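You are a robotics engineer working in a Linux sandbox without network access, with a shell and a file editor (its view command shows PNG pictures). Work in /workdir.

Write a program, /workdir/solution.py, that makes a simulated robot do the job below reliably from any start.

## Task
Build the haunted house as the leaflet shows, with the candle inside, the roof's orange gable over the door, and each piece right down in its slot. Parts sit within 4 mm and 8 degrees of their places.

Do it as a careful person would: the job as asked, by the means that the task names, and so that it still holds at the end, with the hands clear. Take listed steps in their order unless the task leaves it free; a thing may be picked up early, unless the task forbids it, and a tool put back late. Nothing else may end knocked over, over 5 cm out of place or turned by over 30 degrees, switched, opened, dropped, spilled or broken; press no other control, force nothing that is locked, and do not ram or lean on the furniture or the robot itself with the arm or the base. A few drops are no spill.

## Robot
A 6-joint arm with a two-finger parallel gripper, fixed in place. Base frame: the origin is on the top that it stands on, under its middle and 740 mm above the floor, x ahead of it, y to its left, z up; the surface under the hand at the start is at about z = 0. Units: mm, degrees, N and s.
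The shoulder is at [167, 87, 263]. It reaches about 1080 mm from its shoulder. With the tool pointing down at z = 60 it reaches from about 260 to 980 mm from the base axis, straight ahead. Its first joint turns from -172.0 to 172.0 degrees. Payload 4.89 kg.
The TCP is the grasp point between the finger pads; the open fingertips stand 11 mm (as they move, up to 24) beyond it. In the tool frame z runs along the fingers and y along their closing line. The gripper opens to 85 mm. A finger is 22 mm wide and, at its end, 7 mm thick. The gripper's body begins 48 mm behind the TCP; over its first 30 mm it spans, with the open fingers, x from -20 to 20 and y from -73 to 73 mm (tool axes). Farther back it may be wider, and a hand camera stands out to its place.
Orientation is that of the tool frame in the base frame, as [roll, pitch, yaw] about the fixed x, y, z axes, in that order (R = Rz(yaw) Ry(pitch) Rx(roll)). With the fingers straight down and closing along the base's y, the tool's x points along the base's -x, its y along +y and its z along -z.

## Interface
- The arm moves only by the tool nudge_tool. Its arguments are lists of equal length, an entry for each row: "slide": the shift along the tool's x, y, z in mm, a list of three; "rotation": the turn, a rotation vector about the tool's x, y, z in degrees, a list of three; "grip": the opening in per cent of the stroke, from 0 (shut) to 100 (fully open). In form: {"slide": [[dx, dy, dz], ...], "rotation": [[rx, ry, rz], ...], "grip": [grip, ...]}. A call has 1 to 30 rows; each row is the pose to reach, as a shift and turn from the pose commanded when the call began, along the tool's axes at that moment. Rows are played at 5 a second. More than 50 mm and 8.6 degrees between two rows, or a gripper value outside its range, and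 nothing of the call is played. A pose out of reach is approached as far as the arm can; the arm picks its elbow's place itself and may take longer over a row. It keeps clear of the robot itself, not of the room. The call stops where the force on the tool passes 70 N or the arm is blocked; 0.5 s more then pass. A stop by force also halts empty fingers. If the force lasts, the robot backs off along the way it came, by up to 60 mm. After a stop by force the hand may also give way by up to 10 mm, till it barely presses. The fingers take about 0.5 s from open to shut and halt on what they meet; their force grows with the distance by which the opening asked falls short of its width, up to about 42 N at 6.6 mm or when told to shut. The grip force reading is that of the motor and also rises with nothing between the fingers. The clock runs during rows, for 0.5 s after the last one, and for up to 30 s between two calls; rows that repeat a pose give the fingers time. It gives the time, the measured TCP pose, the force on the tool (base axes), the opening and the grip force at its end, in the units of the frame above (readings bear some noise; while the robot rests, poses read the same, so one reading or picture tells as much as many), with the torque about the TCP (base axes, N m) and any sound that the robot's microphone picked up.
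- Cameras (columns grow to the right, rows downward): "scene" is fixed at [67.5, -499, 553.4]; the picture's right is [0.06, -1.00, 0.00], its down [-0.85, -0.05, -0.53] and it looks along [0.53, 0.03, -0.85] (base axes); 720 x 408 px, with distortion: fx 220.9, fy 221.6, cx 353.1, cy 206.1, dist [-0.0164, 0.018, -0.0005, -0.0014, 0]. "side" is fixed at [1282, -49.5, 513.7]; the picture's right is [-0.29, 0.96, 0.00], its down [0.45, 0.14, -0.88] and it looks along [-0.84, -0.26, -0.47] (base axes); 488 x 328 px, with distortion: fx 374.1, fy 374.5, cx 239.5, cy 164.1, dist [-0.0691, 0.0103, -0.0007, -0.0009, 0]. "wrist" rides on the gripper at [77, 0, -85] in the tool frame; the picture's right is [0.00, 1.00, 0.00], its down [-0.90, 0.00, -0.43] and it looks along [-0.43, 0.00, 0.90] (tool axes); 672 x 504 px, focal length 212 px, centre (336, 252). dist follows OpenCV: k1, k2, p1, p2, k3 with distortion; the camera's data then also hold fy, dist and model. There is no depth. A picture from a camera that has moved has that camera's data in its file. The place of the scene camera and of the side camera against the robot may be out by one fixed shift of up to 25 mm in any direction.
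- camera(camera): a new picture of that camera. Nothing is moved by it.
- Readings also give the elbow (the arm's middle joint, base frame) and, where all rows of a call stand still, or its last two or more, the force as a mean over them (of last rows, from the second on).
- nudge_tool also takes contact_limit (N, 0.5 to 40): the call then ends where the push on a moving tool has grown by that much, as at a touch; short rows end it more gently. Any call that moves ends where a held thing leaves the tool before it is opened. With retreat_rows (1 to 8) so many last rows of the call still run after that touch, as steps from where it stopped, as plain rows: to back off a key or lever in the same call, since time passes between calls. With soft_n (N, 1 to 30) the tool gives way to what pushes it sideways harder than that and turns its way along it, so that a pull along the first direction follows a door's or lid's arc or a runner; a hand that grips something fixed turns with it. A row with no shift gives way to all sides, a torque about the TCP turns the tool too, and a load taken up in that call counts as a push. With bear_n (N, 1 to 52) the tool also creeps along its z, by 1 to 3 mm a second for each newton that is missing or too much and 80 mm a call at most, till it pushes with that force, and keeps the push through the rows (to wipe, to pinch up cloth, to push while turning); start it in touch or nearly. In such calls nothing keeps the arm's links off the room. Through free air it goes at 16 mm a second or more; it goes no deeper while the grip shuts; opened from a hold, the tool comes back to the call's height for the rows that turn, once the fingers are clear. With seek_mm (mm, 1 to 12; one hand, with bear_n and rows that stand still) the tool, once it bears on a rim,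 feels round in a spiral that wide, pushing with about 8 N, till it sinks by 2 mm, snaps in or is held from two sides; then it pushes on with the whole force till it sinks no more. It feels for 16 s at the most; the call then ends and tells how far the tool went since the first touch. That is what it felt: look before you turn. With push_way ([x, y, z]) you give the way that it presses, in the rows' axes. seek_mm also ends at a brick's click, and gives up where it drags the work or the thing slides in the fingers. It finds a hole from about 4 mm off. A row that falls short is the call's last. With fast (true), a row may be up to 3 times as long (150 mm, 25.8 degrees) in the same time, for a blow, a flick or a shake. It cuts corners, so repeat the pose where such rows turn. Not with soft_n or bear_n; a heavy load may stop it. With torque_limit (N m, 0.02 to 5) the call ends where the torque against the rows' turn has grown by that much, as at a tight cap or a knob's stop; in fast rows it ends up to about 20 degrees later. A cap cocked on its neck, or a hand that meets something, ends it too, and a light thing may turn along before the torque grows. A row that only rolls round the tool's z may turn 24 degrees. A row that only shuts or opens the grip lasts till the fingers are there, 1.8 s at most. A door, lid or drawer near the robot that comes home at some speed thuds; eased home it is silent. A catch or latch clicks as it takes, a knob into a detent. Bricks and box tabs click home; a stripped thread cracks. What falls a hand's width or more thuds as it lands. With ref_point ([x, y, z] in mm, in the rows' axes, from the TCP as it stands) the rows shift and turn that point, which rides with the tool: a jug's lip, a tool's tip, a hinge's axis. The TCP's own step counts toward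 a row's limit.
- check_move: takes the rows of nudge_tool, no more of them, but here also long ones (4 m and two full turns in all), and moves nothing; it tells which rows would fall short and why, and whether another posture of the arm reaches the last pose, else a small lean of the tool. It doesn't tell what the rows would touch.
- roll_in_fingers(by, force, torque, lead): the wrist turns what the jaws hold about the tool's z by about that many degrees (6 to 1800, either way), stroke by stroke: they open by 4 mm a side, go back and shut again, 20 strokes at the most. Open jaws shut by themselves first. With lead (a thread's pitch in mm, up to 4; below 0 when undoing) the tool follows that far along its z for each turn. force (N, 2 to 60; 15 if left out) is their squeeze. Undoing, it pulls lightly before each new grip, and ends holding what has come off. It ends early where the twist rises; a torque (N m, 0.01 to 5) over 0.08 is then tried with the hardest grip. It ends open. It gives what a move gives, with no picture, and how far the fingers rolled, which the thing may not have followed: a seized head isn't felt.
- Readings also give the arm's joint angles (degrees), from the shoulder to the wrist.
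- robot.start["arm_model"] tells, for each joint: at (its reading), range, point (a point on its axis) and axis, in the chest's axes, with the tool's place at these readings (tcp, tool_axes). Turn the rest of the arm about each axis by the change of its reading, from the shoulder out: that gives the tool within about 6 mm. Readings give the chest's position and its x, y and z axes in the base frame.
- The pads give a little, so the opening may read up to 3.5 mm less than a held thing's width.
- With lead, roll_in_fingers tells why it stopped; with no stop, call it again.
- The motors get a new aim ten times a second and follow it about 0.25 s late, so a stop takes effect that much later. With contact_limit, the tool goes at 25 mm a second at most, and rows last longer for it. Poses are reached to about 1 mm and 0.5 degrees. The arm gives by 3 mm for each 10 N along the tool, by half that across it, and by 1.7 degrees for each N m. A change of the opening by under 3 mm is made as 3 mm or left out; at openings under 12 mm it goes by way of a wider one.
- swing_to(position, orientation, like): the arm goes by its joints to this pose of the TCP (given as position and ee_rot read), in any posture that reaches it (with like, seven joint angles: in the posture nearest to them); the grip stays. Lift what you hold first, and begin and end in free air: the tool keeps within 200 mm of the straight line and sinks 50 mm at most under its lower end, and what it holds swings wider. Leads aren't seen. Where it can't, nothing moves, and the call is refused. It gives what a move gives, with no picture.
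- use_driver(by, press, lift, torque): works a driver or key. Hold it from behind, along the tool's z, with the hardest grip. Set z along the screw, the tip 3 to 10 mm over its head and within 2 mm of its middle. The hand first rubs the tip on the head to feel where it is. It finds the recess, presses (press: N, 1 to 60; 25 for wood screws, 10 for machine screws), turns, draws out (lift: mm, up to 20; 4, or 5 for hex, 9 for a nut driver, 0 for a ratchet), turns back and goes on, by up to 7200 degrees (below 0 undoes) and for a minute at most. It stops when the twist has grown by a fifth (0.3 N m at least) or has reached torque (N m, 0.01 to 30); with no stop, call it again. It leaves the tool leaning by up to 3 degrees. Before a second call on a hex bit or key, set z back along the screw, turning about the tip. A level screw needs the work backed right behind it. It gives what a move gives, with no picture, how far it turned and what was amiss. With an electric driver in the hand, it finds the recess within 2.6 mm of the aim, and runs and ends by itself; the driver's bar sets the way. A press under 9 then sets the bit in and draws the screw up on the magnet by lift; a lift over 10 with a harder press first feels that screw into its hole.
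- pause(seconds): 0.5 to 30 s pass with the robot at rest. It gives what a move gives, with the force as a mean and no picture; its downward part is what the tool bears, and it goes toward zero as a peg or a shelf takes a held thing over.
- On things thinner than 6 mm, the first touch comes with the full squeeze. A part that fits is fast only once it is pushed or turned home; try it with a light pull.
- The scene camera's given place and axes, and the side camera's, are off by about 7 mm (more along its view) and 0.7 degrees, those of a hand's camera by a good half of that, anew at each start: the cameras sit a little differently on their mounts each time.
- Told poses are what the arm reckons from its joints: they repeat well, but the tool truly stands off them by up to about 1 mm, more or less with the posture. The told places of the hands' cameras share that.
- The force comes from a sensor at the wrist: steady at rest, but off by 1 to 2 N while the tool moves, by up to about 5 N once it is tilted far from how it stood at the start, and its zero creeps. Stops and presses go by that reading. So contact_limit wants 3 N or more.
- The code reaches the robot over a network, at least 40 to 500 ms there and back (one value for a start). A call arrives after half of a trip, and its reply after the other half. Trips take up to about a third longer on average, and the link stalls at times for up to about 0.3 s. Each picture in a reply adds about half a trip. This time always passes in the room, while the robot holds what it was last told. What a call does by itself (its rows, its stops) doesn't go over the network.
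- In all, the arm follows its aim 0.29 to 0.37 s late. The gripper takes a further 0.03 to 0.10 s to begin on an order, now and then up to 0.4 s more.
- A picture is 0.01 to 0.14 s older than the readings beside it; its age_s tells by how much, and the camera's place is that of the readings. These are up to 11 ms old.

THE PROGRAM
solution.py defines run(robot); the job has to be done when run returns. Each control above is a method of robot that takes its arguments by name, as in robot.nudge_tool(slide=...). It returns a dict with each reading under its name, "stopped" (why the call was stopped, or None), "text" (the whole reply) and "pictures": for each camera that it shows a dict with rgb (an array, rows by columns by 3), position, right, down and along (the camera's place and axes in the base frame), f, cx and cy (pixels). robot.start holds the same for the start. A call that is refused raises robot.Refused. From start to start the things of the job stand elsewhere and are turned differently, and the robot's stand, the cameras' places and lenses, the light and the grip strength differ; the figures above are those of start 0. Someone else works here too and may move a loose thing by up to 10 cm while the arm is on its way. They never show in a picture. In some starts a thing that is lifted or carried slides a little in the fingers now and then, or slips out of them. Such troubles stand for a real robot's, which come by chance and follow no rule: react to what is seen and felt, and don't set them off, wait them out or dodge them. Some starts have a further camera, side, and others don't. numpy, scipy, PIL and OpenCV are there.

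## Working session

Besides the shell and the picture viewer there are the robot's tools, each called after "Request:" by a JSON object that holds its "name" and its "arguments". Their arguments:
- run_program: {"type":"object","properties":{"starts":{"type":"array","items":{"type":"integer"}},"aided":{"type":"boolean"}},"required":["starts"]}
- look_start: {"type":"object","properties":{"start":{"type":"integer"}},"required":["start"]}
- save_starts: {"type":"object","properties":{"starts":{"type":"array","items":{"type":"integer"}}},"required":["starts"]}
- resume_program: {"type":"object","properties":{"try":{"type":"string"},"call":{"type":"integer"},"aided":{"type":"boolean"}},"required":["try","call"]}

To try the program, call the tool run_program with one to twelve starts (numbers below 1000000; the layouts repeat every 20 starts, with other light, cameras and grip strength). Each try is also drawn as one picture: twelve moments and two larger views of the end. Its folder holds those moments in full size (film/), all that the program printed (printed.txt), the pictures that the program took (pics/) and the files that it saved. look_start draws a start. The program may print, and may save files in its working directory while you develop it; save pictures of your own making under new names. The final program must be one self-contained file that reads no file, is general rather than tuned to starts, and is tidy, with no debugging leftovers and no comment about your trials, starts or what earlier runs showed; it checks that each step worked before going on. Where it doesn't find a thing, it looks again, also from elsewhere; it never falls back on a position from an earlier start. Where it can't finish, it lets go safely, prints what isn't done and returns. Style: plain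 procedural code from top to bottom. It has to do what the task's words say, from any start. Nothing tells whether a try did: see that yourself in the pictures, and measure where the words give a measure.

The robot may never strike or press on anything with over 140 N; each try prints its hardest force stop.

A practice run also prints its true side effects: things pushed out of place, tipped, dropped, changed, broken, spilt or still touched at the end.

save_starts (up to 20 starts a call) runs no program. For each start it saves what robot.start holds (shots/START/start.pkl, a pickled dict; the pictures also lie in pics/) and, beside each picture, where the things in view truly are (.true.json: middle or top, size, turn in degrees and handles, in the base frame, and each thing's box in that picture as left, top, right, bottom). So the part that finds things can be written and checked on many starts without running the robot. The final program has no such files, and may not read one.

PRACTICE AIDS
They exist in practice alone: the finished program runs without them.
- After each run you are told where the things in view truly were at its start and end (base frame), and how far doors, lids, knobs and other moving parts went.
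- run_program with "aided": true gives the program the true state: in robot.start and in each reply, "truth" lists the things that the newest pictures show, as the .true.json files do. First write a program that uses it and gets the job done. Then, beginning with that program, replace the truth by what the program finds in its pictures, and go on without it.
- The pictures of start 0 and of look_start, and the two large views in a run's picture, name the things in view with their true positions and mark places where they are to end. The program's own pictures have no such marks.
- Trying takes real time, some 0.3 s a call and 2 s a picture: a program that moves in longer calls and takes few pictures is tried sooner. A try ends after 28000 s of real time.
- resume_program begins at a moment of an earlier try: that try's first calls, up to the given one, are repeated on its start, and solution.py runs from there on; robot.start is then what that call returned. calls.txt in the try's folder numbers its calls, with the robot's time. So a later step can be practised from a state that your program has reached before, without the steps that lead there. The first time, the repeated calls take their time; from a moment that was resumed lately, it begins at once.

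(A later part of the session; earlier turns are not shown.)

```bash
cd /workdir; cat src/c_vision.py
```

```text
# ---------------------------------------------------------------- pictures

SLIDING = np.array([30, 30, 0, 0, 0, 15])      # how far x, y, z and the turns about them may be out
ROCKING = np.array([30, 30, 10, 20, 20, 15])
NUDGED = np.array([3, 3, 0, 0, 0, 0])
DIRECTIONS = 8


def gradients(rgb):
    return [cv2.Sobel(rgb, -1, dx, 1 - dx, ksize=1) / 2 for dx in (1, 0)]


def make_view(picture, mount, tint, gripper):
    """A wrist picture with its camera's pose and the weakest edge that stands out from its grain."""
    told = camera_pose(picture)
    rgb = cv2.GaussianBlur(picture["rgb"].astype(np.float32), (0, 0), 0.6) / tint
    grain = np.percentile(norm(np.dstack(gradients(rgb)), axis=2), 25)
    return SimpleNamespace(told=told, pose=told @ mount, rgb=rgb, gripper=gripper, weakest=max(3 * grain, 2.5),
                           focal=picture["f"], centre=np.array([picture["cx"], picture["cy"]]),
                           size=np.array(rgb.shape[1::-1]))


def project(view, points):
    local = moved(inv(view.pose), points)
    return view.centre + view.focal * local[..., :2] / np.maximum(local[..., 2:], 1)


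def in_picture(view, pixels, margin=4):
    return ((pixels > margin) & (pixels < view.size - 1 - margin)).all(axis=-1)


def sample(image, pixels):
    return cv2.remap(image, pixels.astype(np.float32), None, cv2.INTER_CUBIC, borderMode=cv2.BORDER_REPLICATE)


def facing(edges, eyes):
    """For each eye, the edges that it can see: the outline of a round part, else those of a face turned to it."""
    first, second = (eyes @ edges[:, i:i + 3].T - (edges[:, :3] * edges[:, i:i + 3]).sum(axis=1) for i in (6, 9))
    return np.where(edges[:, 12] > 0, first * second < 0, np.maximum(first, second) > 0.12 * norm(eyes, axis=1)[:, None])


def seen_edges(item, pose, view, others=()):
    """The item's visible edge points, their pixels, and the directions across the edges there."""
    eye = view.pose[:3, 3]
    edges = item.edges[facing(item.edges, moved(inv(pose), eye[None]))[0]]
    points = moved(pose, edges[:, :3])
    pixels = project(view, points)
    along = project(view, moved(pose, edges[:, :3] + edges[:, 3:6])) - pixels
    length = norm(along, axis=1)
    keep = in_picture(view, pixels) & (length > 0.15) & ~hidden([placed(item, pose), *others], points, eye)
    return edges[keep, :3], pixels[keep], along[keep][:, ::-1] * [1, -1] / length[keep, None]


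def edges_in_view(item, views, others):
    return sum(len(seen_edges(item, item.pose, view, [view.gripper, *others])[0]) for view in views)


def nearest_edges(view, pixels, normals, reach):
    """How many pixels along its normal each point is from an edge in the picture, and its strength."""
    steps = np.arange(-reach - 0.5, reach + 0.6, 0.5)
    line = pixels[:, None] + normals[:, None] * steps[:, None]
    across, down = ((sample(view.rgb, line + step) - sample(view.rgb, line - step)) / 2 for step in np.eye(2))
    u, v = normals[:, None, :1], normals[:, None, 1:]
    strength, aslant = norm(across * u + down * v, axis=2), norm(across * v - down * u, axis=2)
    before, here, after = strength[:, :-2], strength[:, 1:-1], strength[:, 2:]
    peaks = (here >= before) & (here > after) & (here > view.weakest) & (here > 1.3 * aslant[:, 1:-1])
    merit = peaks * np.sqrt(here) * np.exp(-(steps[1:-1] / reach) ** 2)
    best = np.arange(len(pixels)), merit.argmax(axis=1)
    bend = np.minimum(before[best] - 2 * here[best] + after[best], -1e-6)
    offsets = steps[1:-1][best[1]] + np.clip(0.25 * (before[best] - after[best]) / bend, -0.5, 0.5)
    return offsets, here[best] * peaks[best]


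def edge_pairs(item, pose, view, others, reach):
    """Model points matched with edges in the picture: points, edge pixels, normals and weights."""
    points, pixels, normals = seen_edges(item, pose, view, [view.gripper, *others])
    if len(points) == 0:
        return points, pixels, normals, np.zeros(0)
    offsets, strength = nearest_edges(view, pixels, normals, reach)
    return points, pixels + normals * offsets[:, None], normals, strength / (strength + view.weakest)


def misfit(view, pose, pairs):
    points, pixels, normals, weights = pairs
    return ((project(view, moved(pose, points)) - pixels) * normals).sum(axis=1) * weights


def agreement(item, pose, views, others):
    """The share of the item's visible edges that the pictures show just where they should be."""
    found = total = 0
    for view in views:
        points, pixels, normals, weights = edge_pairs(item, pose, view, others, 1.5)
        offsets = misfit(view, pose, (points, pixels, normals, 1))
        found += ((weights > 0) * np.exp(-(offsets / 0.9) ** 2)).sum()
        total += len(points)
    return found / max(total, 25)


def adjusted(pose, middle, change):
    """The pose after a shift, and a turn about the thing's middle."""
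    frame = shift(*moved(pose, middle))
    return frame @ shift(*change[:3]) @ turn(*change[3:]) @ inv(frame) @ pose


def refine(item, pose, views, others, freedom, reaches=(3, 2, 1.5, 1.5)):
    """Pulls a pose onto the edges in the pictures; returns it with how well it agrees."""
    spread = np.diag(freedom)[:, freedom > 0]
    for reach in reaches:
        pairs = [edge_pairs(item, pose, view, others, reach) for view in views]

        def errors(change):
            trial = adjusted(pose, item.middle, spread @ change)
            return np.concatenate([misfit(v, trial, p) for v, p in zip(views, pairs)] + [2 * change])

        change = least_squares(errors, np.zeros(spread.shape[1]), loss="soft_l1", f_scale=reach / 8, max_nfev=12).x
        pose = adjusted(pose, item.middle, spread @ change)
    return pose, agreement(item, pose, views, others)


def calibrate(plinth, views):
    """Finds the plinth's pose together with how the camera truly sits on its mount."""
    start, found = plinth.pose, np.zeros(9)

    def apply(values):
        mount = shift(*values[:3]) @ turn(*values[3:6])
        for view in views:
            view.pose = view.told @ mount
        plinth.pose = start @ shift(*values[6:8]) @ turn(z=values[8])
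        return mount

    for reach in (12, 8, 5, 3, 2, 1.5, 1.5):
        pairs = [edge_pairs(plinth, plinth.pose, view, [], reach) for view in views]

        def errors(values):
            apply(values)
            return np.concatenate([misfit(v, plinth.pose, p) for v, p in zip(views, pairs)]
                                  + [values[:3] / 20, values[3:6] / 2])

        found = least_squares(errors, found, loss="soft_l1", f_scale=reach / 8).x
        mount = apply(found)
    return mount, agreement(plinth, plinth.pose, views, [])


def edges_as_seen(item, pose, view):
    """An item's edge points in the tool's frame, as drawn and as the picture shows them, with their normals."""
    points, pixels, normals = seen_edges(item, pose, view, [view.gripper])
    offsets, strength = nearest_edges(view, pixels, normals, 5)
    drawn = moved(inv(view.pose) @ pose, points)
    seen = drawn + np.insert(normals, 2, 0, axis=1) * offsets[:, None] * drawn[:, 2:] / view.focal
    return *(moved(inv(view.gripper.pose) @ view.pose, local)[strength > 0] for local in (drawn, seen)), normals[strength > 0]


def off_centre(views):
    """How far along the tool's y the middle between the pads is seen from the TCP."""
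    drawn, seen, normals = map(np.vstack, zip(*(edges_as_seen(view.gripper, view.gripper.pose, view) for view in views)))
    pads = (drawn[:, 2] > -25) & (abs(normals[:, 0]) > 0.8)
    sides = [(seen - drawn)[pads & (drawn[:, 1] * side > 0), 1] for side in (-1, 1)]
    return np.mean([np.median(side) for side in sides]) if min(map(len, sides)) > 5 else 0.0


def colour_cast(plinth, views):
    """How much too strong the pictures' red, green and blue are, going by the plinth's paint."""
    points = moved(plinth.pose, plinth.inner)
    seen = np.vstack([sample(view.rgb, project(view, points)[None])[0] for view in views])
    tint = np.clip(np.median(seen / plinth.colour / (seen / plinth.colour).mean(axis=1)[:, None], axis=0), 0.8, 1.25)
    return tint.astype(np.float32)


def likeness(rgb, colour):
    """How much each pixel looks like this paint, from 0 to 1, in brighter or dimmer light."""
    def tones(values):
        red, green, blue = np.moveaxis(np.log(np.maximum(values, 0) + 5), -1, 0)
        return red - blue, green - (red + blue) / 2, (red + green + blue) / 3

    (warm, green, light), (own_warm, own_green, own_light) = tones(rgb), tones(np.array(colour, np.float32))
    return np.exp(-((warm - own_warm) / (0.2 + 0.25 * abs(own_warm))) ** 2
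                  - ((green - own_green) / (0.08 + 0.25 * abs(own_green))) ** 2 - ((light - own_light) / 0.8) ** 2)


def lookalikes(item, others):
    """The things that an item does not stand out against."""
    return [other for other in others
            if other.name == "leaflet" or other.colour and likeness(np.array(other.colour), item.colour) > 0.15]


def edge_maps(view):
    """For each of a few directions, how clearly an edge runs across it at or next to each pixel."""
    across, down = gradients(view.rgb)
    maps = np.zeros((DIRECTIONS, *view.rgb.shape[:2]), np.float32)
    for i in range(DIRECTIONS):
        u, v = float(np.cos(np.pi * i / DIRECTIONS)), float(np.sin(np.pi * i / DIRECTIONS))
        excess = np.maximum(norm(across * u + down * v, axis=2) - norm(across * v - down * u, axis=2) - view.weakest / 3, 0)
        maps[i] = cv2.dilate(excess / (excess + 1.5 * view.weakest), np.ones((2, 2)))
    return maps


def direction_layers(u, v):
    return np.round(np.arctan2(v, u) * (DIRECTIONS / np.pi)).astype(int) % DIRECTIONS


def nearest_pixels(view, x, y, z):
    """The rows and columns for points given in the camera's frame."""
    scale = np.float32(view.focal) / np.maximum(z, 1)
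    return [np.clip(along * scale + np.float32(view.centre[i] + 0.5), 0, view.size[i] - 1).astype(int)
            for i, along in ((1, y), (0, x))]


def painted_share(item, pose, views, others):
    """How well the colour inside the item's outline suits it."""
    values = []
    for view in views:
        points = moved(pose, item.inner)
        pixels = project(view, points)
        free = in_picture(view, pixels) & ~hidden([view.gripper, *others], points, view.pose[:3, 3])
        values += list(likeness(sample(view.rgb, pixels[None])[0], item.colour)[free])
    return np.mean(values) if values else 0.0


def clues_for(item, view, others):
    """Maps of a picture: how far the view is open, and the paint and edges that known things do not explain."""
    columns, rows = np.meshgrid(*(np.arange(1, size, 3) for size in view.size))
    rays = np.column_stack([(np.dstack([columns, rows]).reshape(-1, 2) - view.centre) / view.focal, np.ones(rows.size)])
    eye, ways = view.pose[:3, 3], rays @ view.pose[:3, :3].T
    to_table = eye[2] / np.maximum(-ways[:, 2], 0.2)
    ends = eye + ways * to_table[:, None]
    maps = to_table * open_share([view.gripper, *others], ends, eye), hidden(lookalikes(item, others), ends, eye)
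    depth, taken = (cv2.resize(np.float32(values.reshape(rows.shape)), view.size, interpolation=cv2.INTER_NEAREST)
                    for values in maps)
    depth[[0, -1]] = depth[:, [0, -1]] = 0
    paint = likeness(view.rgb, item.colour) * (1 - 0.8 * cv2.dilate(taken, np.ones((3, 3))))
    known = np.ones((DIRECTIONS, *depth.shape), np.uint8)
    for other in others:
        _, pixels, normals = seen_edges(other, other.pose, view, [rest for rest in others if rest is not other])
        for (pixel, (u, v)), veer in product(zip(pixels, normals), (-1, 0, 1)):
            stroke = np.round(pixel + [[3 * v, -3 * u], [-3 * v, 3 * u]]).astype(int)
            cv2.line(known[(direction_layers(u, v) + veer) % DIRECTIONS], *stroke, 2, 3)
    sharp = edge_maps(view) / known
    colour = cv2.blur(paint, (2, 2)) - 0.6 * cv2.blur(paint, (121, 121))
    return SimpleNamespace(view=view, depth=depth, sharp=np.uint8(255 * sharp), edges=None, colour=colour - 0.15,
                           promise=np.maximum(colour, 0) * cv2.blur(sharp.max(axis=0), (11, 11)))


def outstanding(layers, blur):
    """Blurred edge maps, less what is usual in their neighbourhood."""
    kernel = np.ones((2 * blur + 1, 2 * blur + 1))
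    layers = (cv2.blur(np.float32(layer) + cv2.dilate(layer, kernel), kernel.shape) / 510 for layer in layers)
    return np.array([np.float16(layer - 0.8 * cv2.blur(layer, (19, 19)) - 0.04) for layer in layers])


def rough_scores(item, poses, clues):
    """A quick score by edges and colour for the item at each of many poses."""
    edges = item.edges[np.linspace(0, len(item.edges) - 1, 110).astype(int)].astype(np.float32)
    points = np.insert(np.vstack([edges[:, :3], item.inner[:24]]), 3, 1, axis=1).astype(np.float32).T
    count, scores = len(edges), np.zeros(len(poses))
    for batch, clue in product(np.array_split(np.arange(len(poses)), len(poses) // 500 + 1), clues):
        local = (inv(clue.view.pose) @ poses[batch])[:, :3].astype(np.float32)
        x, y, z = (local[:, i] @ points for i in range(3))
        dx, dy, dz = (local[:, i, :3] @ edges[:, 3:6].T for i in range(3))
        eyes = -np.einsum("nij,ni->nj", local[:, :, :3], local[:, :, 3])
        turned_to = facing(edges, eyes)
        rows, columns = nearest_pixels(clue.view, x, y, z)
        visible = z < clue.depth[rows, columns] + 4
        layers = direction_layers(dy * z[:, :count] - dz * y[:, :count], dz * x[:, :count] - dx * z[:, :count])
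        outline = np.float32(clue.edges[layers, rows[:, :count], columns[:, :count]]) * (visible[:, :count] & turned_to)
        colour = clue.colour[rows[:, count:], columns[:, count:]] * visible[:, count:]
        shown = 0.25 + 0.75 * abs(eyes[:, 1]) / norm(eyes, axis=1) if item.flat else 1
        scores[batch] += shown * (outline.sum(axis=1) / (turned_to.sum(axis=1) + 1) + 0.4 * colour.mean(axis=1))
    return scores / len(clues)


def floor_heights(items, points):
    """The height of the level surface under each point: the table's, the board's or the plinth's."""
    heights = np.zeros(len(points))
    for item in items:
        if top := {"board": BOARD_TOP, "plinth": PLINTH_TOP}.get(item.name):
            heights = np.maximum(heights, top * (distance_to(item, points * [1, 1, 0] + [0, 0, top - 1]) < 0))
    return heights


def first_guesses(item, centre, reach, clues, others, tumbled, random):
    """Poses on spots that have the item's colour: at rest on a level floor or, if it has tumbled, anyhow."""
    spots = random.uniform([-reach, -reach, 0], [reach, reach, 200 if tumbled else 60], (100000, 3)) + [*centre[:2], 0]
    weights, seen = np.exp(-spots[:, 2] / 60), False
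    for clue in clues:
        local = moved(inv(clue.view.pose), spots).T
        pixels = tuple(nearest_pixels(clue.view, *local))
        visible = local[2] < clue.depth[pixels]
        weights, seen = weights * np.where(visible, clue.promise[pixels] + 0.01, 0.03) ** 1.5, seen | visible
    spots = random.choice(spots, 24000 if tumbled else 5000, p=weights * seen / (weights * seen).sum())
    poses = random.choice([*item.rests, *item.also_found], len(spots))
    poses[:, :3] = Rotation.from_euler("z", random.uniform(0, 7, (len(spots), 1))).as_matrix() @ poses[:, :3]
    poses[:, 2, 3] += floor_heights(others, spots)
    anyhow = random.random(len(spots)) < 0.7 * tumbled
    poses[anyhow, :3, :3] = Rotation.from_quat(random.normal(size=(anyhow.sum(), 4))).as_matrix()
    offsets = spots - np.einsum("nij,nj->ni", poses[:, :3, :3], random.choice(item.inner, len(spots)))
    poses[:, :2, 3], poses[anyhow, 2, 3] = offsets[:, :2], offsets[anyhow, 2]
    return np.float32(poses), anyhow


def vacant(item, others):
    """Whether a thing could be at its pose, which it cannot deep inside another thing or right on its twin."""
    middle = moved(item.pose, item.middle)
    return clearance(item, others, 5) > -7 and all(norm(moved(other.pose, other.middle) - middle) > 8
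                                                   for other in others if other.colour == item.colour)


def search(item, centre, reach, views, others, tumbled=True):
    """Lets many guesses climb toward a good match; returns the best poses with their fits, best first."""
    random = np.random.default_rng(0)
    clues = [clues_for(item, view, others) for view in views]
    poses, anyhow = map(np.concatenate, zip(*(first_guesses(item, centre, reach, clues, others, tumbled, random)
                                              for _ in range(10))))
    radius = norm(item.corners - item.middle, axis=1).max()
    for count, stride, blur in ((5000, 7, 3), (2000, 4, 2), (600, 2, 1), (120, 1, 0), (16, 0.7, 0)):
        for clue in clues:
            clue.edges = outstanding(clue.sharp, blur)
        scores = rough_scores(item, poses, clues)
        order = np.argsort(-scores)
        cells = np.round(np.hstack([poses[order, :3, 3], poses[order, :3, 2] * radius, anyhow[order, None] * 99]) / 12)
        best = order[np.sort(np.unique(cells, axis=0, return_index=True)[1])[:count]]
        poses, scores, anyhow = np.float64(poses[best]), scores[best], anyhow[best]
        for _ in range(25):
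            steps = random.normal(size=(len(poses), 6)) * stride * random.uniform(0.2, 1, (len(poses), 1))
            steps[~anyhow, 2:5] = 0
            trials = poses.copy()
            trials[:, :3, :3] = Rotation.from_rotvec(1.5 * steps[:, 3:] / radius).as_matrix() @ poses[:, :3, :3]
            trials[:, :3, 3] += steps[:, :3] + (poses - trials)[:, :3, :3] @ item.middle
            trial_scores = rough_scores(item, trials, clues)
            poses[trial_scores > scores] = trials[trial_scores > scores]
            scores = np.maximum(scores, trial_scores)
    results = [refine(item, pose, views, others, SLIDING if item.name == "plinth" else ROCKING) for pose in poses]
    scores = rough_scores(item, np.array([pose for pose, _ in results]), clues) * [fit ** 2 for _, fit in results]
    return [results[i][::-1] for i in np.argsort(-scores) if vacant(placed(item, results[i][0]), others)]
```

```bash
cd /workdir; cat src/d_motion.py; cat src/e_find.py
```

```text
# ---------------------------------------------------------------- moving

class Setback(Exception):
    """A step did not work; it may be tried again after a new look."""


class NoWay(Setback):
    """The arm cannot get to where it was meant to go."""


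def tool_pose(reply):
    pose = shift(*reply["position"])
    pose[:3, :3] = Rotation.from_euler("xyz", reply["ee_rot"], degrees=True).as_matrix()
    return pose


def camera_pose(picture):
    pose = shift(*picture["position"])
    axes = np.column_stack([picture[key] for key in ("right", "down", "along")])
    pose[:3, :3] = Rotation.from_matrix(axes).as_matrix()
    return pose


def measure_arm(start):
    """The lengths of the arm's links."""
    model = start["arm_model"]
    points, axes = np.array(model["point"]), np.array(model["axis"])
    planar = points - np.outer(points @ axes[1], axes[1])
    wrist = points[5] + (points[6] - points[5]) @ axes[5] * axes[5]
    return SimpleNamespace(shoulder=points[0] + start["chest position"], offset=(wrist - points[0]) @ axes[1],
                           upper=norm(planar[3] - planar[1]), fore=norm(planar[4] - planar[3]),
                           link=norm(wrist - points[5]), hand=norm(wrist - model["tcp"]))


def posture(cell, pose):
    """With the tool at this pose: the first and last joint's angles, the arm's stretch and its wrist joints."""
    arm = cell.arm
    wrist = pose[:3, 3] - arm.hand * pose[:3, 2]
    x, y, _ = wrist - arm.shoulder
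    first = np.arctan2(y, x) - np.arcsin(min(1, arm.offset / np.hypot(x, y)))
    across = np.array([-np.sin(first), np.cos(first), 0])
    last = np.arctan2(across @ pose[:3, 0], across @ pose[:3, 1])
    knuckle = wrist - arm.link * (pose[:3, 1] * np.sin(last) - pose[:3, 0] * np.cos(last))
    joints = np.array([wrist, knuckle, knuckle - arm.offset * across])
    return SimpleNamespace(first=np.degrees(first), last=np.degrees(last), across=across, joints=joints,
                           stretch=norm(joints[2] - arm.shoulder) / (arm.upper + arm.fore))


def within_range(cell, pose):
    """A quick test of whether the arm can have the tool at this pose."""
    if slant(pose) < 108:
        return False
    joints = posture(cell, pose)
    return abs(joints.last) < 165 and 0.148 < joints.stretch < 0.99


def arm_room(cell, pose):
    """The gap round the wrist joints and the forearm."""
    arm, joints = cell.arm, posture(cell, pose)
    way = joints.joints[2] - arm.shoulder
    bend = np.arccos(np.clip((arm.upper ** 2 + way @ way - arm.fore ** 2) / (2 * arm.upper * norm(way)), -1, 1))
    elbow = arm.shoulder + moved(turn(*-np.degrees(bend) * joints.across), way) * arm.upper / norm(way)
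    chain = [*joints.joints, elbow]
    points = np.vstack([np.linspace(start, end, 8) for start, end in zip(chain, chain[1:])])
    return min(points[:, 2].min(), *(distance_to(item, points).min() for item in surroundings(cell)), 1000) - 62


def unwound(cell, pose):
    """A pose as position, lean and yaw, the yaw counted on so that the last joint stays in its range."""
    axis = np.cross([0, 0, -1], pose[:3, 2])
    lean = axis / max(norm(axis), 1e-9) * (180 - slant(pose))
    yaw = heading(turn(*-lean) @ pose)
    joints = posture(cell, pose)
    return np.array([*pose[:3, 3], *lean, yaw + 360 * round((180 + joints.first - joints.last - yaw) / 360)])


def path(cell, stops, step=45.0, swing=8.0, start=None):
    """Poses that lead through the stops in short steps."""
    poses, here = [], unwound(cell, cell.tool if start is None else start)
    for stop in stops:
        way = unwound(cell, stop) - here
        count = int(max(1, np.ceil(norm(way[:3]) / step), np.ceil((norm(way[3:6]) + abs(way[6])) / swing)))
        for point in here + np.outer(np.arange(1, count + 1) / count, way):
            poses.append(shift(*point[:3]) @ turn(*point[3:6]) @ turn(z=point[6]) @ FLIP)
        here = here + way
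    return poses


def as_rows(cell, poses):
    """The rows for these poses; turns are counted on past half a circle."""
    steps, turns = [inv(cell.tool) @ pose for pose in poses], [np.zeros(3)]
    for step in steps:
        short = rotation_vector(step)
        long = short * (1 - 360 / max(norm(short), 1e-9))
        turns.append(long if norm(short) > 10 and norm(long - turns[-1]) < norm(short - turns[-1]) else short)
    return dict(slide=[step[:3, 3].tolist() for step in steps], rotation=np.array(turns[1:]).tolist(),
                grip=[cell.opening / 85 * 100] * len(steps))


def reachable(cell, stops):
    """Asks the robot whether the arm can go through these poses."""
    poses = next(rows for size in (1, 2, 4) if len(rows := path(cell, stops, 120 * size, 35 * size)) <= 30)
    try:
        text = cell.robot.check_move(**as_rows(cell, poses))  #dev
        if "would fall short" in text: log("     short:", stops[-1][:3, 3].round(), str(text["would fall short"])[:200].replace("\n", " "))  #dev
        return "would fall short" not in text  #dev
        return "would fall short" not in cell.robot.check_move(**as_rows(cell, poses))
    except cell.robot.Refused:
        return False


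def lose(cell, piece, pose):
    """Notes that a piece, with any that it bears, is no longer at this pose where it was last known."""
    for lost in [piece] + [rider for rider in cell.pieces if rider.on is not None and rider.on[0] is piece]:
        lost.pose, lost.on, lost.done, lost.lost_at = None, None, False, moved(pose, piece.middle)


def play(cell, poses, touch=None):
    """Moves through the poses; with `touch` only until the tool pushes that hard. Tells if it got there."""
    options = {} if touch is None else {"contact_limit": touch}
    for first in range(0, len(poses), 30):
        rows = poses[first:first + 30]
        reply = cell.robot.nudge_tool(**as_rows(cell, rows), **options)
        cell.measured, cell.width = tool_pose(reply), reply["gripper_width"]
        cell.troubled |= "thud" in reply["text"]
        cell.reply = reply  #dev
        miss = inv(rows[-1]) @ cell.measured
        # The arm rests a little off its aim, so the aim is only drawn part of the way to the reading.
        share = 0.4 if norm(miss[:3, 3]) < 1.2 and not reply["stopped"] else 1.0
        cell.tool = rows[-1] @ shift(*share * miss[:3, 3]) @ turn(*share * rotation_vector(miss))
        if reply["stopped"] and (touch is None or "70" in reply["stopped"]): log("   stopped", brief(reply), reply["stopped"])  #dev
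        if "heard" in reply["text"]: log("   SOUND", [l for l in reply["text"].split("\n") if "heard" in l])  #dev
        if norm(miss[:3, 3]) > 5 and not reply["stopped"]: log("   MISS", show(miss), reply["text"][:300].replace("\n", " "))  #dev
        if cell.held is not None and cell.width < cell.opening + 2:
            piece, cell.held = cell.held, None
            lose(cell, piece, cell.measured @ cell.hold)
            raise Setback(f"the {piece.name} slipped out of the fingers")
        if reply["stopped"] or norm(miss[:3, 3]) > 5:
            return False
    return True


def go(cell, stops, step=45.0):
    poses = path(cell, stops, step)
    if not play(cell, poses + poses[-1:]):
        raise Setback("the arm was stopped on its way")


def set_fingers(cell, opening):
    cell.opening = min(opening, 85)
    play(cell, [cell.tool])


def at_height(pose, height):
    return shift(z=height - pose[2, 3]) @ pose


def surroundings(cell, *left_out):
    return [item for item in cell.things
            if item.pose is not None and all(item is not other for other in (*left_out, cell.held))]


def room(cell, pose, opening, enough=30.0):
    """The gap that the arm, with what it holds, would have at this pose."""
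    movers = [placed(hand(round(opening)), pose)]
    if cell.held is not None:
        movers.append(placed(cell.held, pose @ cell.hold))
    return min(arm_room(cell, pose) + 10, *(clearance(mover, surroundings(cell), enough) for mover in movers))


def route(cell, goal, opening):
    """The lowest way up, across and down to the goal that clears everything; None if there is none."""
    lowest = max(cell.tool[2, 3], goal[2, 3])
    for margin, rising in ((22, True), (22, False), (8, True), (8, False)):
        refusals = 0
        for height in np.arange(lowest, max(lowest, 340) + 1, 15):
            stops = [at_height(cell.tool, height) if rising else cell.tool, at_height(goal, height), goal]
            across = path(cell, stops[1:2], 35, 15, stops[0])
            if refusals < 3 and all(room(cell, pose, opening, margin) >= margin for pose in stops[:1] + across[::-1]):
                if reachable(cell, stops):
                    return stops
                refusals += 1
    return None


def travel(cell, goal, opening=None):
    """Goes to the goal, by way of the middle of the table if the direct way is barred."""
    opening = cell.width if opening is None else min(opening, 85)
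    stops = route(cell, goal, max(opening, cell.width))
    if stops is None:
        detour = route(cell, cell.rest, cell.width)
        if detour is not None:
            go(cell, detour)
            stops = route(cell, goal, max(opening, cell.width))
    if stops is None:
        raise NoWay("there is no clear way for the arm")
    if cell.held is None and abs(opening - cell.opening) > 1:
        go(cell, stops[:1])
        cell.opening = opening
    go(cell, stops)


# ---------------------------------------------------------------- finding things

def take_view(cell):
    picture = cell.robot.camera(camera="wrist")
    cell.truth = picture.get("truth", [])  #dev
    logview(cell, picture)  #dev
    picture = picture["pictures"]["wrist"]
    gripper = placed(jaws(round(cell.width)), camera_pose(picture) @ inv(cell.camera))
    return make_view(picture, cell.mount, cell.tint, gripper)


def viewpoint(cell, target, azimuth, slope, distance):
    """The tool pose from which the camera looks down at the target, past the fingers."""
    aim = shift(*target) @ turn(z=azimuth) @ turn(y=slope) @ shift(z=distance)
    return aim @ FLIP @ turn(y=18) @ shift(*-cell.camera[:3, 3])


def look_from(cell, candidates, count):
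    """Takes pictures from the first few candidates that are free, within reach and well apart."""
    views, used = [], []
    for azimuth, pose in candidates:
        if len(views) == count:
            break
        if any(abs((azimuth - other + 180) % 360 - 180) < 55 for other in used):
            continue
        if not within_range(cell, pose) or room(cell, pose, 85) < 30:
            continue
        if not reachable(cell, [at_height(pose, max(pose[2, 3], cell.tool[2, 3])), pose]):
            continue
        with suppress(NoWay):
            travel(cell, pose, 85)
            views.append(take_view(cell))
            used.append(azimuth)
    if not views:
        raise NoWay("there is no place to look from")
    return views


def look_over(cell, target, count=2, distance=330):
    """Pictures of a stretch of the table."""
    front = heading(cell.plinth.pose) - 90
    return look_from(cell, [(front + side, viewpoint(cell, target, front + side, 25, distance + extra))
                            for extra in (0, 70) for side in (0, 75, -75, 135, -135, 180)], count)


def look_at(cell, item, pose, count=2):
    """Close pictures of a thing, from the sides that show most of it against a clear background."""
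    target, others, rated = moved(pose, item.middle), surroundings(cell, item), []
    blank = SimpleNamespace(focal=1.0, centre=np.full(2, 100.0), size=np.full(2, 200))
    for side, slope, distance in product(range(0, 360, 30), (40, 22), (235, 310)):
        azimuth = heading(cell.board.pose) + side
        tool = viewpoint(cell, target, azimuth, slope, distance)
        blank.pose, blank.focal = tool @ cell.camera, 40.0
        eye, points = blank.pose[:3, 3], moved(pose, seen_edges(item, pose, blank, others)[0])
        seen = len(points) - 0.8 * hidden(lookalikes(item, others), 2 * points - eye, eye).sum()
        facing = abs((eye - target) @ pose[:3, 1]) / distance
        effort = abs(unwound(cell, tool)[6] - unwound(cell, cell.tool)[6])
        rated.append((seen * (0.5 + facing) / distance / (1 + effort / 400), azimuth, tool))
    rated.sort(key=lambda entry: -entry[0])
    return look_from(cell, [entry[1:] for entry in rated], count)


def find_plinth(cell):
    """Finds the plinth from above, and on it measures how the camera sits on the hand."""
    plinth = cell.plinth
    go(cell, [at_height(cell.tool, max(cell.tool[2, 3], 340))])
    for x, y in ((540, -130), (520, 200), (420, -400), (720, -100), (350, 400)):
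        pose = shift(x, y, 340) @ turn(z=180) @ FLIP @ turn(y=10)
        if not reachable(cell, [pose]):
            continue
        travel(cell, pose, 85)
        views = [take_view(cell)]
        found = search(plinth, (x, y), 560, views, [], tumbled=False)
        log("plinth search", [round(float(f), 2) for f, _ in found[:3]])  #dev
        if not found or found[0][0] < 0.3:
            continue
        plinth.pose = cell.board.pose = cell.leaflet.pose = found[0][1]
        follow(cell)
        cell.rest = plinth.pose @ shift(0, -30, 300) @ turn(z=-90) @ FLIP
        for aside, side, slope, distance in ((40, 90, 30, 310), (60, 0, 5, 230), (0, 0, 42, 290), (-60, 0, 15, 250),
                                             (-30, -90, 32, 330)):
            target, azimuth = moved(plinth.pose, np.array([aside, 0, PLINTH_TOP])), heading(plinth.pose) - 90 + side
            views += look_from(cell, [(azimuth, viewpoint(cell, target, azimuth + veer, slope, distance + extra))
                                      for extra in (0, 50) for veer in (0, -25, 25, -50, 50)], 1)
        cell.mount, fit = calibrate(plinth, views)
        log("calib", len(views), cell.mount[:3, 3].round(1), rotation_vector(cell.mount).round(2), round(fit, 2), versus(cell, plinth))  #dev
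        if fit > 0.6:
            cell.tint, cell.off_centre = colour_cast(plinth, views), off_centre(views)
            log("tint", cell.tint, "off centre %.2f" % cell.off_centre)  #dev
            for view in views:
                view.rgb /= cell.tint
            return views
        for item in (plinth, cell.board, cell.leaflet, *cell.pieces):
            item.pose = None
        cell.mount = np.eye(4)
    raise Setback("the plinth was not found")


def find_board(cell, views):
    """Measures the board by its rim and its holders; the plinth stands in its middle."""
    board = cell.board
    board.pose = cell.plinth.pose
    for target in ((-290, -60, 20), (250, 40, 20)):
        views = views + look_over(cell, moved(board.pose, np.array(target)))
    board.pose, fit = refine(board, board.pose, views, surroundings(cell, board), SLIDING, (10, 6, 3, 2, 1.5))
    log("board", round(fit, 2), show(inv(cell.plinth.pose) @ board.pose))  #dev
    if fit < 0.4:
        raise Setback("the board was not found")
    cell.leaflet.pose = board.pose
    follow(cell)
    return views


def follow(cell):
    """Pieces that sit in a holder or a seat go where its bearer has been seen to go."""
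    for piece in cell.pieces:
        if piece.on is not None and piece.on[0].pose is not None:
            piece.pose = piece.on[0].pose @ piece.on[1]


def update(cell, item, views):
    """Measures a bearer anew where the pictures show enough of it; tells whether they do."""
    others = surroundings(cell, item) + ([placed(cell.held, cell.measured @ cell.hold)] if cell.held else [])
    if edges_in_view(item, views, others) < 80:
        return True
    pose, fit = max((refine(item, item.pose, views, others, SLIDING, reaches)
                     for reaches in ((2, 1.5, 1.5), (9, 5, 3, 2, 1.5))), key=lambda result: result[1])
    log("   update", item.name, round(fit, 2), show(inv(item.pose) @ pose), versus(cell, placed(item, pose)))  #dev
    if fit > 0.5:
        item.pose = pose
        follow(cell)
    return fit > 0.5


def gable_to_front(cell, pose):
    """Looks at an end of the roof; returns its pose, turned round if need be so that its front is orange."""
    target = moved(pose, np.array([0, 0, 58.0]))
    ways = [heading(pose) + end + veer for veer in (0, 25, -25, 45, -45) for end in (-90, 90)]
    ways.sort(key=lambda way: abs((way - heading(cell.board.pose) + 270) % 360 - 180) > 100)
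    view, = look_from(cell, [(way, viewpoint(cell, target, way, slope, 270)) for slope in (45, 33) for way in ways], 1)
    side = np.sign((view.pose[:3, 3] - target) @ pose[:3, 1])
    points = moved(pose, np.array([[x, 58 * side, z] for x in (-6, 0, 6) for z in (56, 61)]))
    red, green, blue = np.median(sample(view.rgb, project(view, points)[None])[0], axis=0) + 5
    log("   gable", side, red, green, blue)  #dev
    orange = red > 1.45 * green and red > 2 * blue
    return pose if orange == (side < 0) else pose @ turn(z=180)


def slots_for(cell, piece):
    """A piece's seat and its holders, each as a bearer and a pose on it, in every way round that fits."""
    slots = [(piece.base, piece.seat)] + [(cell.board, holder) for holder in piece.holders]
    return [(bearer, slot @ twin) for bearer, slot in slots if bearer.pose is not None for twin in piece.alike]


def slot_at(cell, piece, pose):
    """The seat or holder that a piece at this pose is right down in, if any."""
    for bearer, slot in slots_for(cell, piece):
        distance, angle = apart(piece, pose, bearer.pose @ slot)
        if distance < 3.2 and (slant(pose) if piece.name == "candle" else angle) < 6.5:
            return bearer, slot
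    return None


def confirm(cell, piece, pose):
    """Looks closely at where a piece should be; keeps its pose and returns True if it is there."""
    piece.pose = pose
    views = look_at(cell, piece, pose)
    if piece.base.pose is not None and distance_to(piece.base, pose[None, :3, 3])[0] < 30:
        update(cell, piece.base, views)
    others = surroundings(cell, piece)
    pose, fit = refine(piece, piece.pose, views, others, ROCKING)
    if fit < 0.45 or piece.on is None:
        trust = 0.1 if fit > 0.28 and piece.on is not None and slot_at(cell, piece, pose) else 0.01
        for _, other_pose in search(piece, moved(pose, piece.middle), 110, views, others)[:1]:
            pose, fit = max((pose, fit + trust), refine(piece, other_pose, views, others, ROCKING), key=lambda pair: pair[1])
    paint, slot = painted_share(piece, pose, views, others), slot_at(cell, piece, pose)
    log("  confirm", piece.name, "fit %.2f paint %.2f" % (fit, paint), slot[0].name if slot else "loose", show(inv(piece.pose) @ pose), versus(cell, placed(piece, pose)))  #dev
    if fit < 0.36 or (slot is None and (fit < 0.42 or paint < 0.04 or fit + paint < 0.57)):
        lose(cell, piece, piece.pose)
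        return False
    if apart(piece, pose, piece.pose)[0] > 30:
        piece.on = None
        return confirm(cell, piece, pose)
    if piece.name == "roof":
        pose = gable_to_front(cell, pose)
        slot = slot_at(cell, piece, pose)
    piece.pose, piece.on = pose, slot
    for rider in cell.pieces:
        if rider.on is not None and rider.on[0] is piece and agreement(rider, pose @ rider.on[1], views, [piece]) < 0.25:
            lose(cell, rider, rider.pose)
    follow(cell)
    if slot is not None:
        piece.pose = slot[0].pose @ slot[1]
        if slot[0] is cell.board:
            piece.pose = refine(piece, piece.pose, views, others, NUDGED)[0]
    return True


def look_for(cell, piece, place):
    """Searches a stretch of the table for a piece; tells whether it was found."""
    views, others = look_over(cell, place, 3), surroundings(cell)
    found = search(piece, place, 260, views, others)
    for bearer, slot in slots_for(cell, piece):
        if clearance(placed(piece, bearer.pose @ slot), surroundings(cell, cell.board, cell.plinth, bearer), 3) > -2:
            pose, fit = refine(piece, bearer.pose @ slot, views, others, NUDGED)
            if fit > max(found[0][0] if found else 0, 0.45) and painted_share(piece, pose, views, others) > 0.3:
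                found.insert(0, (fit, pose))
    log("  search", piece.name, cell.count, place.round(), [round(float(f), 2) for f, _ in found[:4]])  #dev
    return bool(found) and found[0][0] > 0.3 and confirm(cell, piece, found[0][1])


def find(cell, piece):
    """Makes sure where a piece is: where it was, else near there, else anywhere on the table."""
    with suppress(NoWay):
        if piece.pose is not None and confirm(cell, piece, piece.pose):
            return
    places = np.array([[-290, 60], [270, 60], [0, -110], [-290, -140], [0, 120], [200, -140], [-480, 40], [-100, -300]])
    if piece.lost_at is not None:
        near = np.clip(moved(inv(cell.board.pose), piece.lost_at)[:2], places.min(axis=0), (400, 150))
        places = [near, *places[np.argsort(norm(places - near, axis=1))]]
    for x, y in places:
        piece.pose = piece.on = None
        with suppress(NoWay):
            if look_for(cell, piece, moved(cell.board.pose, np.array([x, y, 0.0]))):
                return
    raise Setback(f"the {piece.name} was not found")


def survey(cell, views):
    """A first guess at the loose pieces, so that the hand keeps clear of them."""
    for piece in cell.pieces:
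        if piece.on is None:
            found = search(piece, cell.board.pose[:2, 3], 560, views[-6:], surroundings(cell), tumbled=False)
            log("survey", piece.name, [round(float(f), 2) for f, _ in found[:4]], versus(cell, placed(piece, found[0][1])) if found else "")  #dev
            if found and found[0][0] > 0.3:
                piece.pose = found[0][1]


def inspect(cell):
    """Looks over the house; pieces that are not seen where they were seated count as not done."""
    views = look_over(cell, moved(cell.plinth.pose, np.array([0, 0, 70.0])), 3)
    if not update(cell, cell.plinth, views):
        for fit, pose in search(cell.plinth, cell.plinth.pose[:2, 3], 260, views, [], tumbled=False)[:1]:
            cell.plinth.pose = pose if fit > 0.4 else cell.plinth.pose
            follow(cell)
    for piece in cell.pieces:
        others = surroundings(cell, piece)
        if piece.done and edges_in_view(piece, views, others) > 0.45 * len(piece.edges):
            pose, fit = refine(piece, piece.pose, views, others, NUDGED)
            piece.done = fit > 0.36 and slot_at(cell, piece, pose) is not None
            log("  inspect", piece.name, "%.2f" % fit, "share %.2f" % (edges_in_view(piece, views, others) / len(piece.edges)), piece.done, versus(cell, piece))  #dev
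```

```bash
cd /workdir; cat -n src/f_build.py | sed -n 1,215p
```

```text
     1	
     2	
     3	# ---------------------------------------------------------------- planning a move
     4	
     5	SPREAD = 13         # how much wider than a piece the fingers open
     6	STANDOFF = 75       # how far along its axis the hand comes in and draws back
     7	UP = np.array([0, 0, 16.0])
     8	
     9	
    10	def free_spot(cell, piece):
    11	    """The place on the table in front of the board that is farthest from other things and from the arm's foot."""
    12	    def space(spot):
    13	        point, others = spot[None, :3, 3] + [0, 0, 20], surroundings(cell, piece, cell.board, cell.plinth)
    14	        return min(150, norm((point[0] - cell.arm.shoulder)[:2]) - 150, *(distance_to(item, point)[0] for item in others))
    15	
    16	    return max((cell.board.pose @ shift(x, -230) for x in (-20, -120, -220, 60)), key=space)
    17	
    18	
    19	def places_for(cell, piece):
    20	    """Where a piece can be set down: in its seat, in an empty holder, or on the table."""
    21	    others, places = surroundings(cell, piece, cell.board), []
    22	    for bearer, slot in slots_for(cell, piece):
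    23	        pose = bearer.pose @ slot
    24	        if bearer is piece.base:
    25	            places.append(SimpleNamespace(on=(bearer, slot), pose=pose, cost=20 * piece.flat * len(places)))
    26	        elif all(clearance(placed(piece, shift(z=z) @ pose), others, 4) >= 4 for z in (0, 40)):
    27	            places.append(SimpleNamespace(on=(bearer, slot), pose=pose, cost=150))
    28	    spot = free_spot(cell, piece)
    29	    return places + [SimpleNamespace(on=None, pose=spot @ turn(z=z) @ rest,
    30	                                     cost=380 if piece.flat and abs(rest[2, 1]) < 0.5 else 220)
    31	                     for z in range(0, 360, 45) for rest in piece.rests]
    32	
    33	
    34	def awkwardness(cell, pose, grip):
    35	    """A cost for leaning the hand, for a sloping jaw line and for winding the wrist."""
    36	    tool = pose @ grip.pose
    37	    if not within_range(cell, tool):
    38	        return np.inf
    39	    lean = 180 - slant(tool)
    40	    return grip.cost / 2 + lean + lean ** 2 / 80 + 60 * abs(tool[2, 1]) + 0.15 * abs(posture(cell, tool).last)
    41	
    42	
    43	def lifting(way, step):
    44	    """Shifts along a way out, and from its end straight up."""
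    45	    return [shift(*way * share) for share in (0.3, 0.6)] + [shift(z=rise) @ shift(*way) for rise in range(0, 180, step)]
    46	
    47	
    48	def ways_out(cell, piece):
    49	    """The moves after which a piece can be lifted: straight up or, from under something, to a side."""
    50	    others = surroundings(cell, piece)
    51	    sideways = [moved(turn(z=side) @ turn(y=slope), np.array([0, 0, length]))
    52	                for length in (20, 45, 80) for slope in (45, 78) for side in range(0, 360, 45)]
    53	    for margin in (6, 2.5):
    54	        needs = [gap_between(piece, [item], margin) - 1.5 for item in others]
    55	
    56	        def free(way):
    57	            return all(gap_between(placed(piece, move @ piece.pose), [item], margin) > need
    58	                       for move in lifting(way, 12) for item, need in zip(others, needs))
    59	
    60	        if piece.on is not None or free(UP):
    61	            return [UP]
    62	        if ways := list(islice(filter(free, sideways), 5)):
    63	            return ways
    64	    raise Setback(f"the {piece.name} is caught under something")
    65	
    66	
    67	def lifting_room(cell, piece, tool, width, way):
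    68	    """The least gap round the shut hand as it takes a piece out this way."""
    69	    others = surroundings(cell, piece)
    70	    return min(clearance(placed(hand(round(width)), move @ tool), others, 8) for move in [np.eye(4), *lifting(way, 30)[1:]])
    71	
    72	
    73	def grip_room(cell, piece, pose, grip):
    74	    """The least gap round the hand as it comes in, shuts on a piece at this pose, and lifts it."""
    75	    tool, others = shift(z=grip.sink) @ pose @ grip.pose, surroundings(cell, piece)
    76	    wide, picking = hand(round(min(grip.width + SPREAD, 85))), pose is piece.pose
    77	    if grip.sink and picking and abs(pose[2, 1]) < 0.5:
    78	        return 0.0
    79	    least = arm_room(cell, tool) / 2
    80	    for back, rise in ((0, 0), (10, 0), (25, 0), (45, 0), (STANDOFF, 0), (STANDOFF, 40), (STANDOFF, 80)):
    81	        if least > 0:
    82	            least = min(least, clearance(placed(wide, shift(z=rise) @ tool @ shift(z=-back)), others, 8))
    83	    for back in (0, 15, 35):
    84	        if least > 0:
    85	            body = placed(wide, grip.pose @ shift(z=-back))
    86	            least = min(least, gap_between(body, [placed(piece, np.eye(4))], 8) + 2)
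    87	    if least > 0:
    88	        least = min(least, max(lifting_room(cell, piece, tool, grip.width, way) for way in (piece.ways if picking else [UP])))
    89	    return least
    90	
    91	
    92	def tightness(cell, piece, pose, grip):
    93	    """A cost for a tight fit round the hand; infinite if it has no room."""
    94	    gap = grip_room(cell, piece, pose, grip)
    95	    return np.inf if gap < 1.2 else 15 * max(5.5 - gap, 0) ** 2
    96	
    97	
    98	def remoteness(cell, piece, pose, grip):
    99	    """No cost if the arm can bring the hand to this grip and away again, else an infinite one."""
   100	    tool = pose @ grip.pose
   101	    back = tool @ shift(z=-STANDOFF)
   102	    stops = [at_height(back, max(250, back[2, 3])), back, shift(z=-4) @ tool, shift(z=60) @ tool]
   103	    return 0 if reachable(cell, stops) or reachable(cell, [cell.rest, *stops]) else np.inf
   104	
   105	
   106	def cheapest_moves(costs, places, goals):
   107	    """The cheapest chain of (place, grip, next place) from the last place to one of the first `goals`."""
   108	    value = np.array([0 if i < goals else np.inf for i in range(len(places))])
   109	    extra = np.array([place.cost for place in places])
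   110	    for _ in range(4):
   111	        onward = costs + (value + extra)[:, None]
   112	        value = np.minimum(value, (costs + onward.min(axis=0)).min(axis=1))
   113	    onward, here, moves = costs + (value + extra)[:, None], len(places) - 1, []
   114	    while here >= goals and np.isfinite(value[here]):
   115	        grip = (costs[here] + onward.min(axis=0)).argmin()
   116	        moves.append((here, grip, onward[:, grip].argmin()))
   117	        here = moves[-1][2]
   118	    return moves
   119	
   120	
   121	def next_move(cell, piece):
   122	    """The grip to take, and where to set the piece down, on the best way to its seat; None for anywhere."""
   123	    places = places_for(cell, piece) + [SimpleNamespace(on=piece.on, pose=piece.pose, cost=1000)]
   124	    costs = np.array([[awkwardness(cell, place.pose, grip) for grip in piece.grips] for place in places])
   125	    costs[np.ix_([place.on is not None for place in places], [not grip.exact for grip in piece.grips])] = np.inf
   126	    np.add.at(costs[-1], piece.failed, 80)
   127	    piece.ways, tested = ways_out(cell, piece), set()
   128	    while True:
   129	        moves = cheapest_moves(costs, places, len(piece.alike)) or [(len(places) - 1, costs[-1].argmin(), None)]
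   130	        _, grip, target = moves[0]
   131	        if costs[-1, grip] == np.inf:
   132	            raise Setback(f"no grip reaches the {piece.name}")
   133	        # The slow tests are only made for the best plan so far, which may then give way to another.
   134	        untested = [(test, place, way) for test in (tightness, remoteness) for start, way, end in moves
   135	                    for place in (start, end) if place is not None and (test, place, way) not in tested]
   136	        if not untested:
   137	            log("  plan", piece.name, "tested", len(tested), sum(t[0] is remoteness for t in tested), [(int(a), int(g), int(b), "seat" if b < len(piece.alike) else "holder" if places[b].on else "table", "w%d" % piece.grips[g].width, "lean %.0f %.0f" % tuple(180 - slant(places[i].pose @ piece.grips[g].pose) for i in (a, b)), "room %.1f %.1f" % tuple(grip_room(cell, piece, places[i].pose, piece.grips[g]) for i in (a, b))) if b is not None else ("LAY", int(g), "w%d" % piece.grips[g].width) for a, g, b in moves])  #dev
   138	            return grip, None if target is None else places[target]
   139	        test, place, way = untested[0]
   140	        tested.add(untested[0])
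   141	        costs[place, way] += test(cell, piece, places[place].pose, piece.grips[way])
   142	
   143	
   144	# ---------------------------------------------------------------- handling the pieces
   145	
   146	def held_edges(cell, view):
   147	    """Points on the held piece's edges just where this picture shows them, and the directions across them."""
   148	    return edges_as_seen(cell.held, view.gripper.pose @ cell.hold, view)[1:]
   149	
   150	
   151	def slide_in_fingers(view, points, normals):
   152	    """The shift and turn between the pads that bring these edges onto the picture; downward is likeliest."""
   153	    tool = view.gripper.pose
   154	    shifts = np.array([[x, 0.0, z] for x in range(-30, 31) for z in range(-10, 41)])
   155	    fall = np.maximum(-shifts @ tool[2, :3], 0)
   156	    doubt = 0.003 * fall + 0.015 * norm(shifts + np.outer(fall, tool[2, :3]), axis=1)
   157	    # Edges along and across the picture count alike, however few there are of one kind.
   158	    crosswise = abs(normals[:, 1]) > 0.7
   159	    weights = 0.5 / np.where(crosswise, crosswise.sum(), (~crosswise).sum())
   160	    maps, layers, results = edge_maps(view), direction_layers(*normals.T), []
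   161	    for angle in range(-30, 31, 2):
   162	        local = moved(inv(view.pose) @ tool, moved(turn(y=angle), points) + shifts[:, None])
   163	        scores = maps[(layers, *nearest_pixels(view, *local.transpose(2, 0, 1)))] @ weights
   164	        scores = scores - doubt - 0.008 * abs(angle)
   165	        results.append((scores.max(), shift(*shifts[scores.argmax()]) @ turn(y=angle)))
   166	    return max(results, key=lambda result: result[0])[1]
   167	
   168	
   169	def measure_hold(cell, view):
   170	    """Sees whether the held piece has slid in the fingers; a sheet held by its faces shows too little for that."""
   171	    hold, points, normals = cell.as_gripped
   172	    if len(points) > 5 and cell.width > THICK + 3:
   173	        slid = slide_in_fingers(view, points, normals) @ hold
   174	        log("  slide", show(slid @ inv(hold)), len(points))  #dev
   175	        distance, angle = apart(cell.held, hold, slid)
   176	        cell.hold = slid if distance > 2.2 or angle > 3 else hold
   177	
   178	
   179	def pick_up(cell, piece, grip):
   180	    tool = piece.pose @ grip.pose
   181	    way = max(piece.ways, key=lambda way: lifting_room(cell, piece, shift(z=grip.sink) @ tool, grip.width, way))
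   182	    travel(cell, tool @ shift(z=-STANDOFF), grip.width + SPREAD)
   183	    if piece.on is None:
   184	        pose, fit = refine(piece, piece.pose, [take_view(cell)], surroundings(cell, piece), NUDGED)
   185	        log("  hover", piece.name, round(fit, 2), show(inv(piece.pose) @ pose))  #dev
   186	        if fit < 0.3 or apart(piece, pose, piece.pose)[0] > 3:
   187	            raise Setback(f"the {piece.name} is no longer where it was")
   188	    if not play(cell, path(cell, [tool], 5), touch=6) and norm((inv(tool) @ cell.measured)[:3, 3]) > 2:
   189	        log("  met", brief(cell.reply), "off", show(inv(tool) @ cell.measured))  #dev
   190	        raise Setback(f"the fingers met something near the {piece.name}")
   191	    set_fingers(cell, grip.width - 12 if grip.width > 25 else 0)
   192	    log("  shut", brief(cell.reply), "off", show(inv(tool) @ cell.measured))  #dev
   193	    if not -3 < cell.width - grip.width < (2.5 if grip.width == THICK else 6):
   194	        raise Setback(f"the fingers did not get the {piece.name}")
   195	    miss = inv(cell.measured) @ tool
   196	    cell.held, cell.hold = piece, shift(miss[0, 3], cell.off_centre, miss[2, 3]) @ turn(y=rotation_vector(miss)[1]) @ inv(grip.pose)
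   197	    cell.as_gripped, piece.on = (cell.hold, *held_edges(cell, take_view(cell))), None
   198	    log("  gripped", inhand(cell))  #dev
   199	    fake_slide(cell, piece)  #dev
   200	    if way is not UP: log('  way out', way.round())  #dev
   201	    go(cell, [shift(*way) @ cell.tool], 5)
   202	
   203	
   204	def lower(cell, tool, push):
   205	    """Goes down by feel to a little below this pose; returns how far above it the tool has stayed."""
   206	    play(cell, path(cell, [shift(z=-5 - push / 3) @ tool], 2), touch=push)
   207	    log("  gap %.1f" % (cell.measured[2, 3] - tool[2, 3]), show(inv(tool) @ cell.measured), brief(cell.reply))  #dev
   208	    return cell.measured[2, 3] - tool[2, 3]
   209	
   210	
   211	def feel_hold(cell, piece):
   212	    """Touches the held piece down on the bare board, to feel how far it has slid down in the fingers."""
   213	    spots = moved(cell.board.pose, np.array(list(product(range(-400, 401, 40), range(-110, 151, 40), [BOARD_TOP]))))
   214	    for spot in spots[np.argsort(norm(spots - cell.tool[:3, 3], axis=1))]:
   215	        tool = shift(*spot) @ grounded(piece, cell.tool @ cell.hold) @ inv(cell.hold)
```

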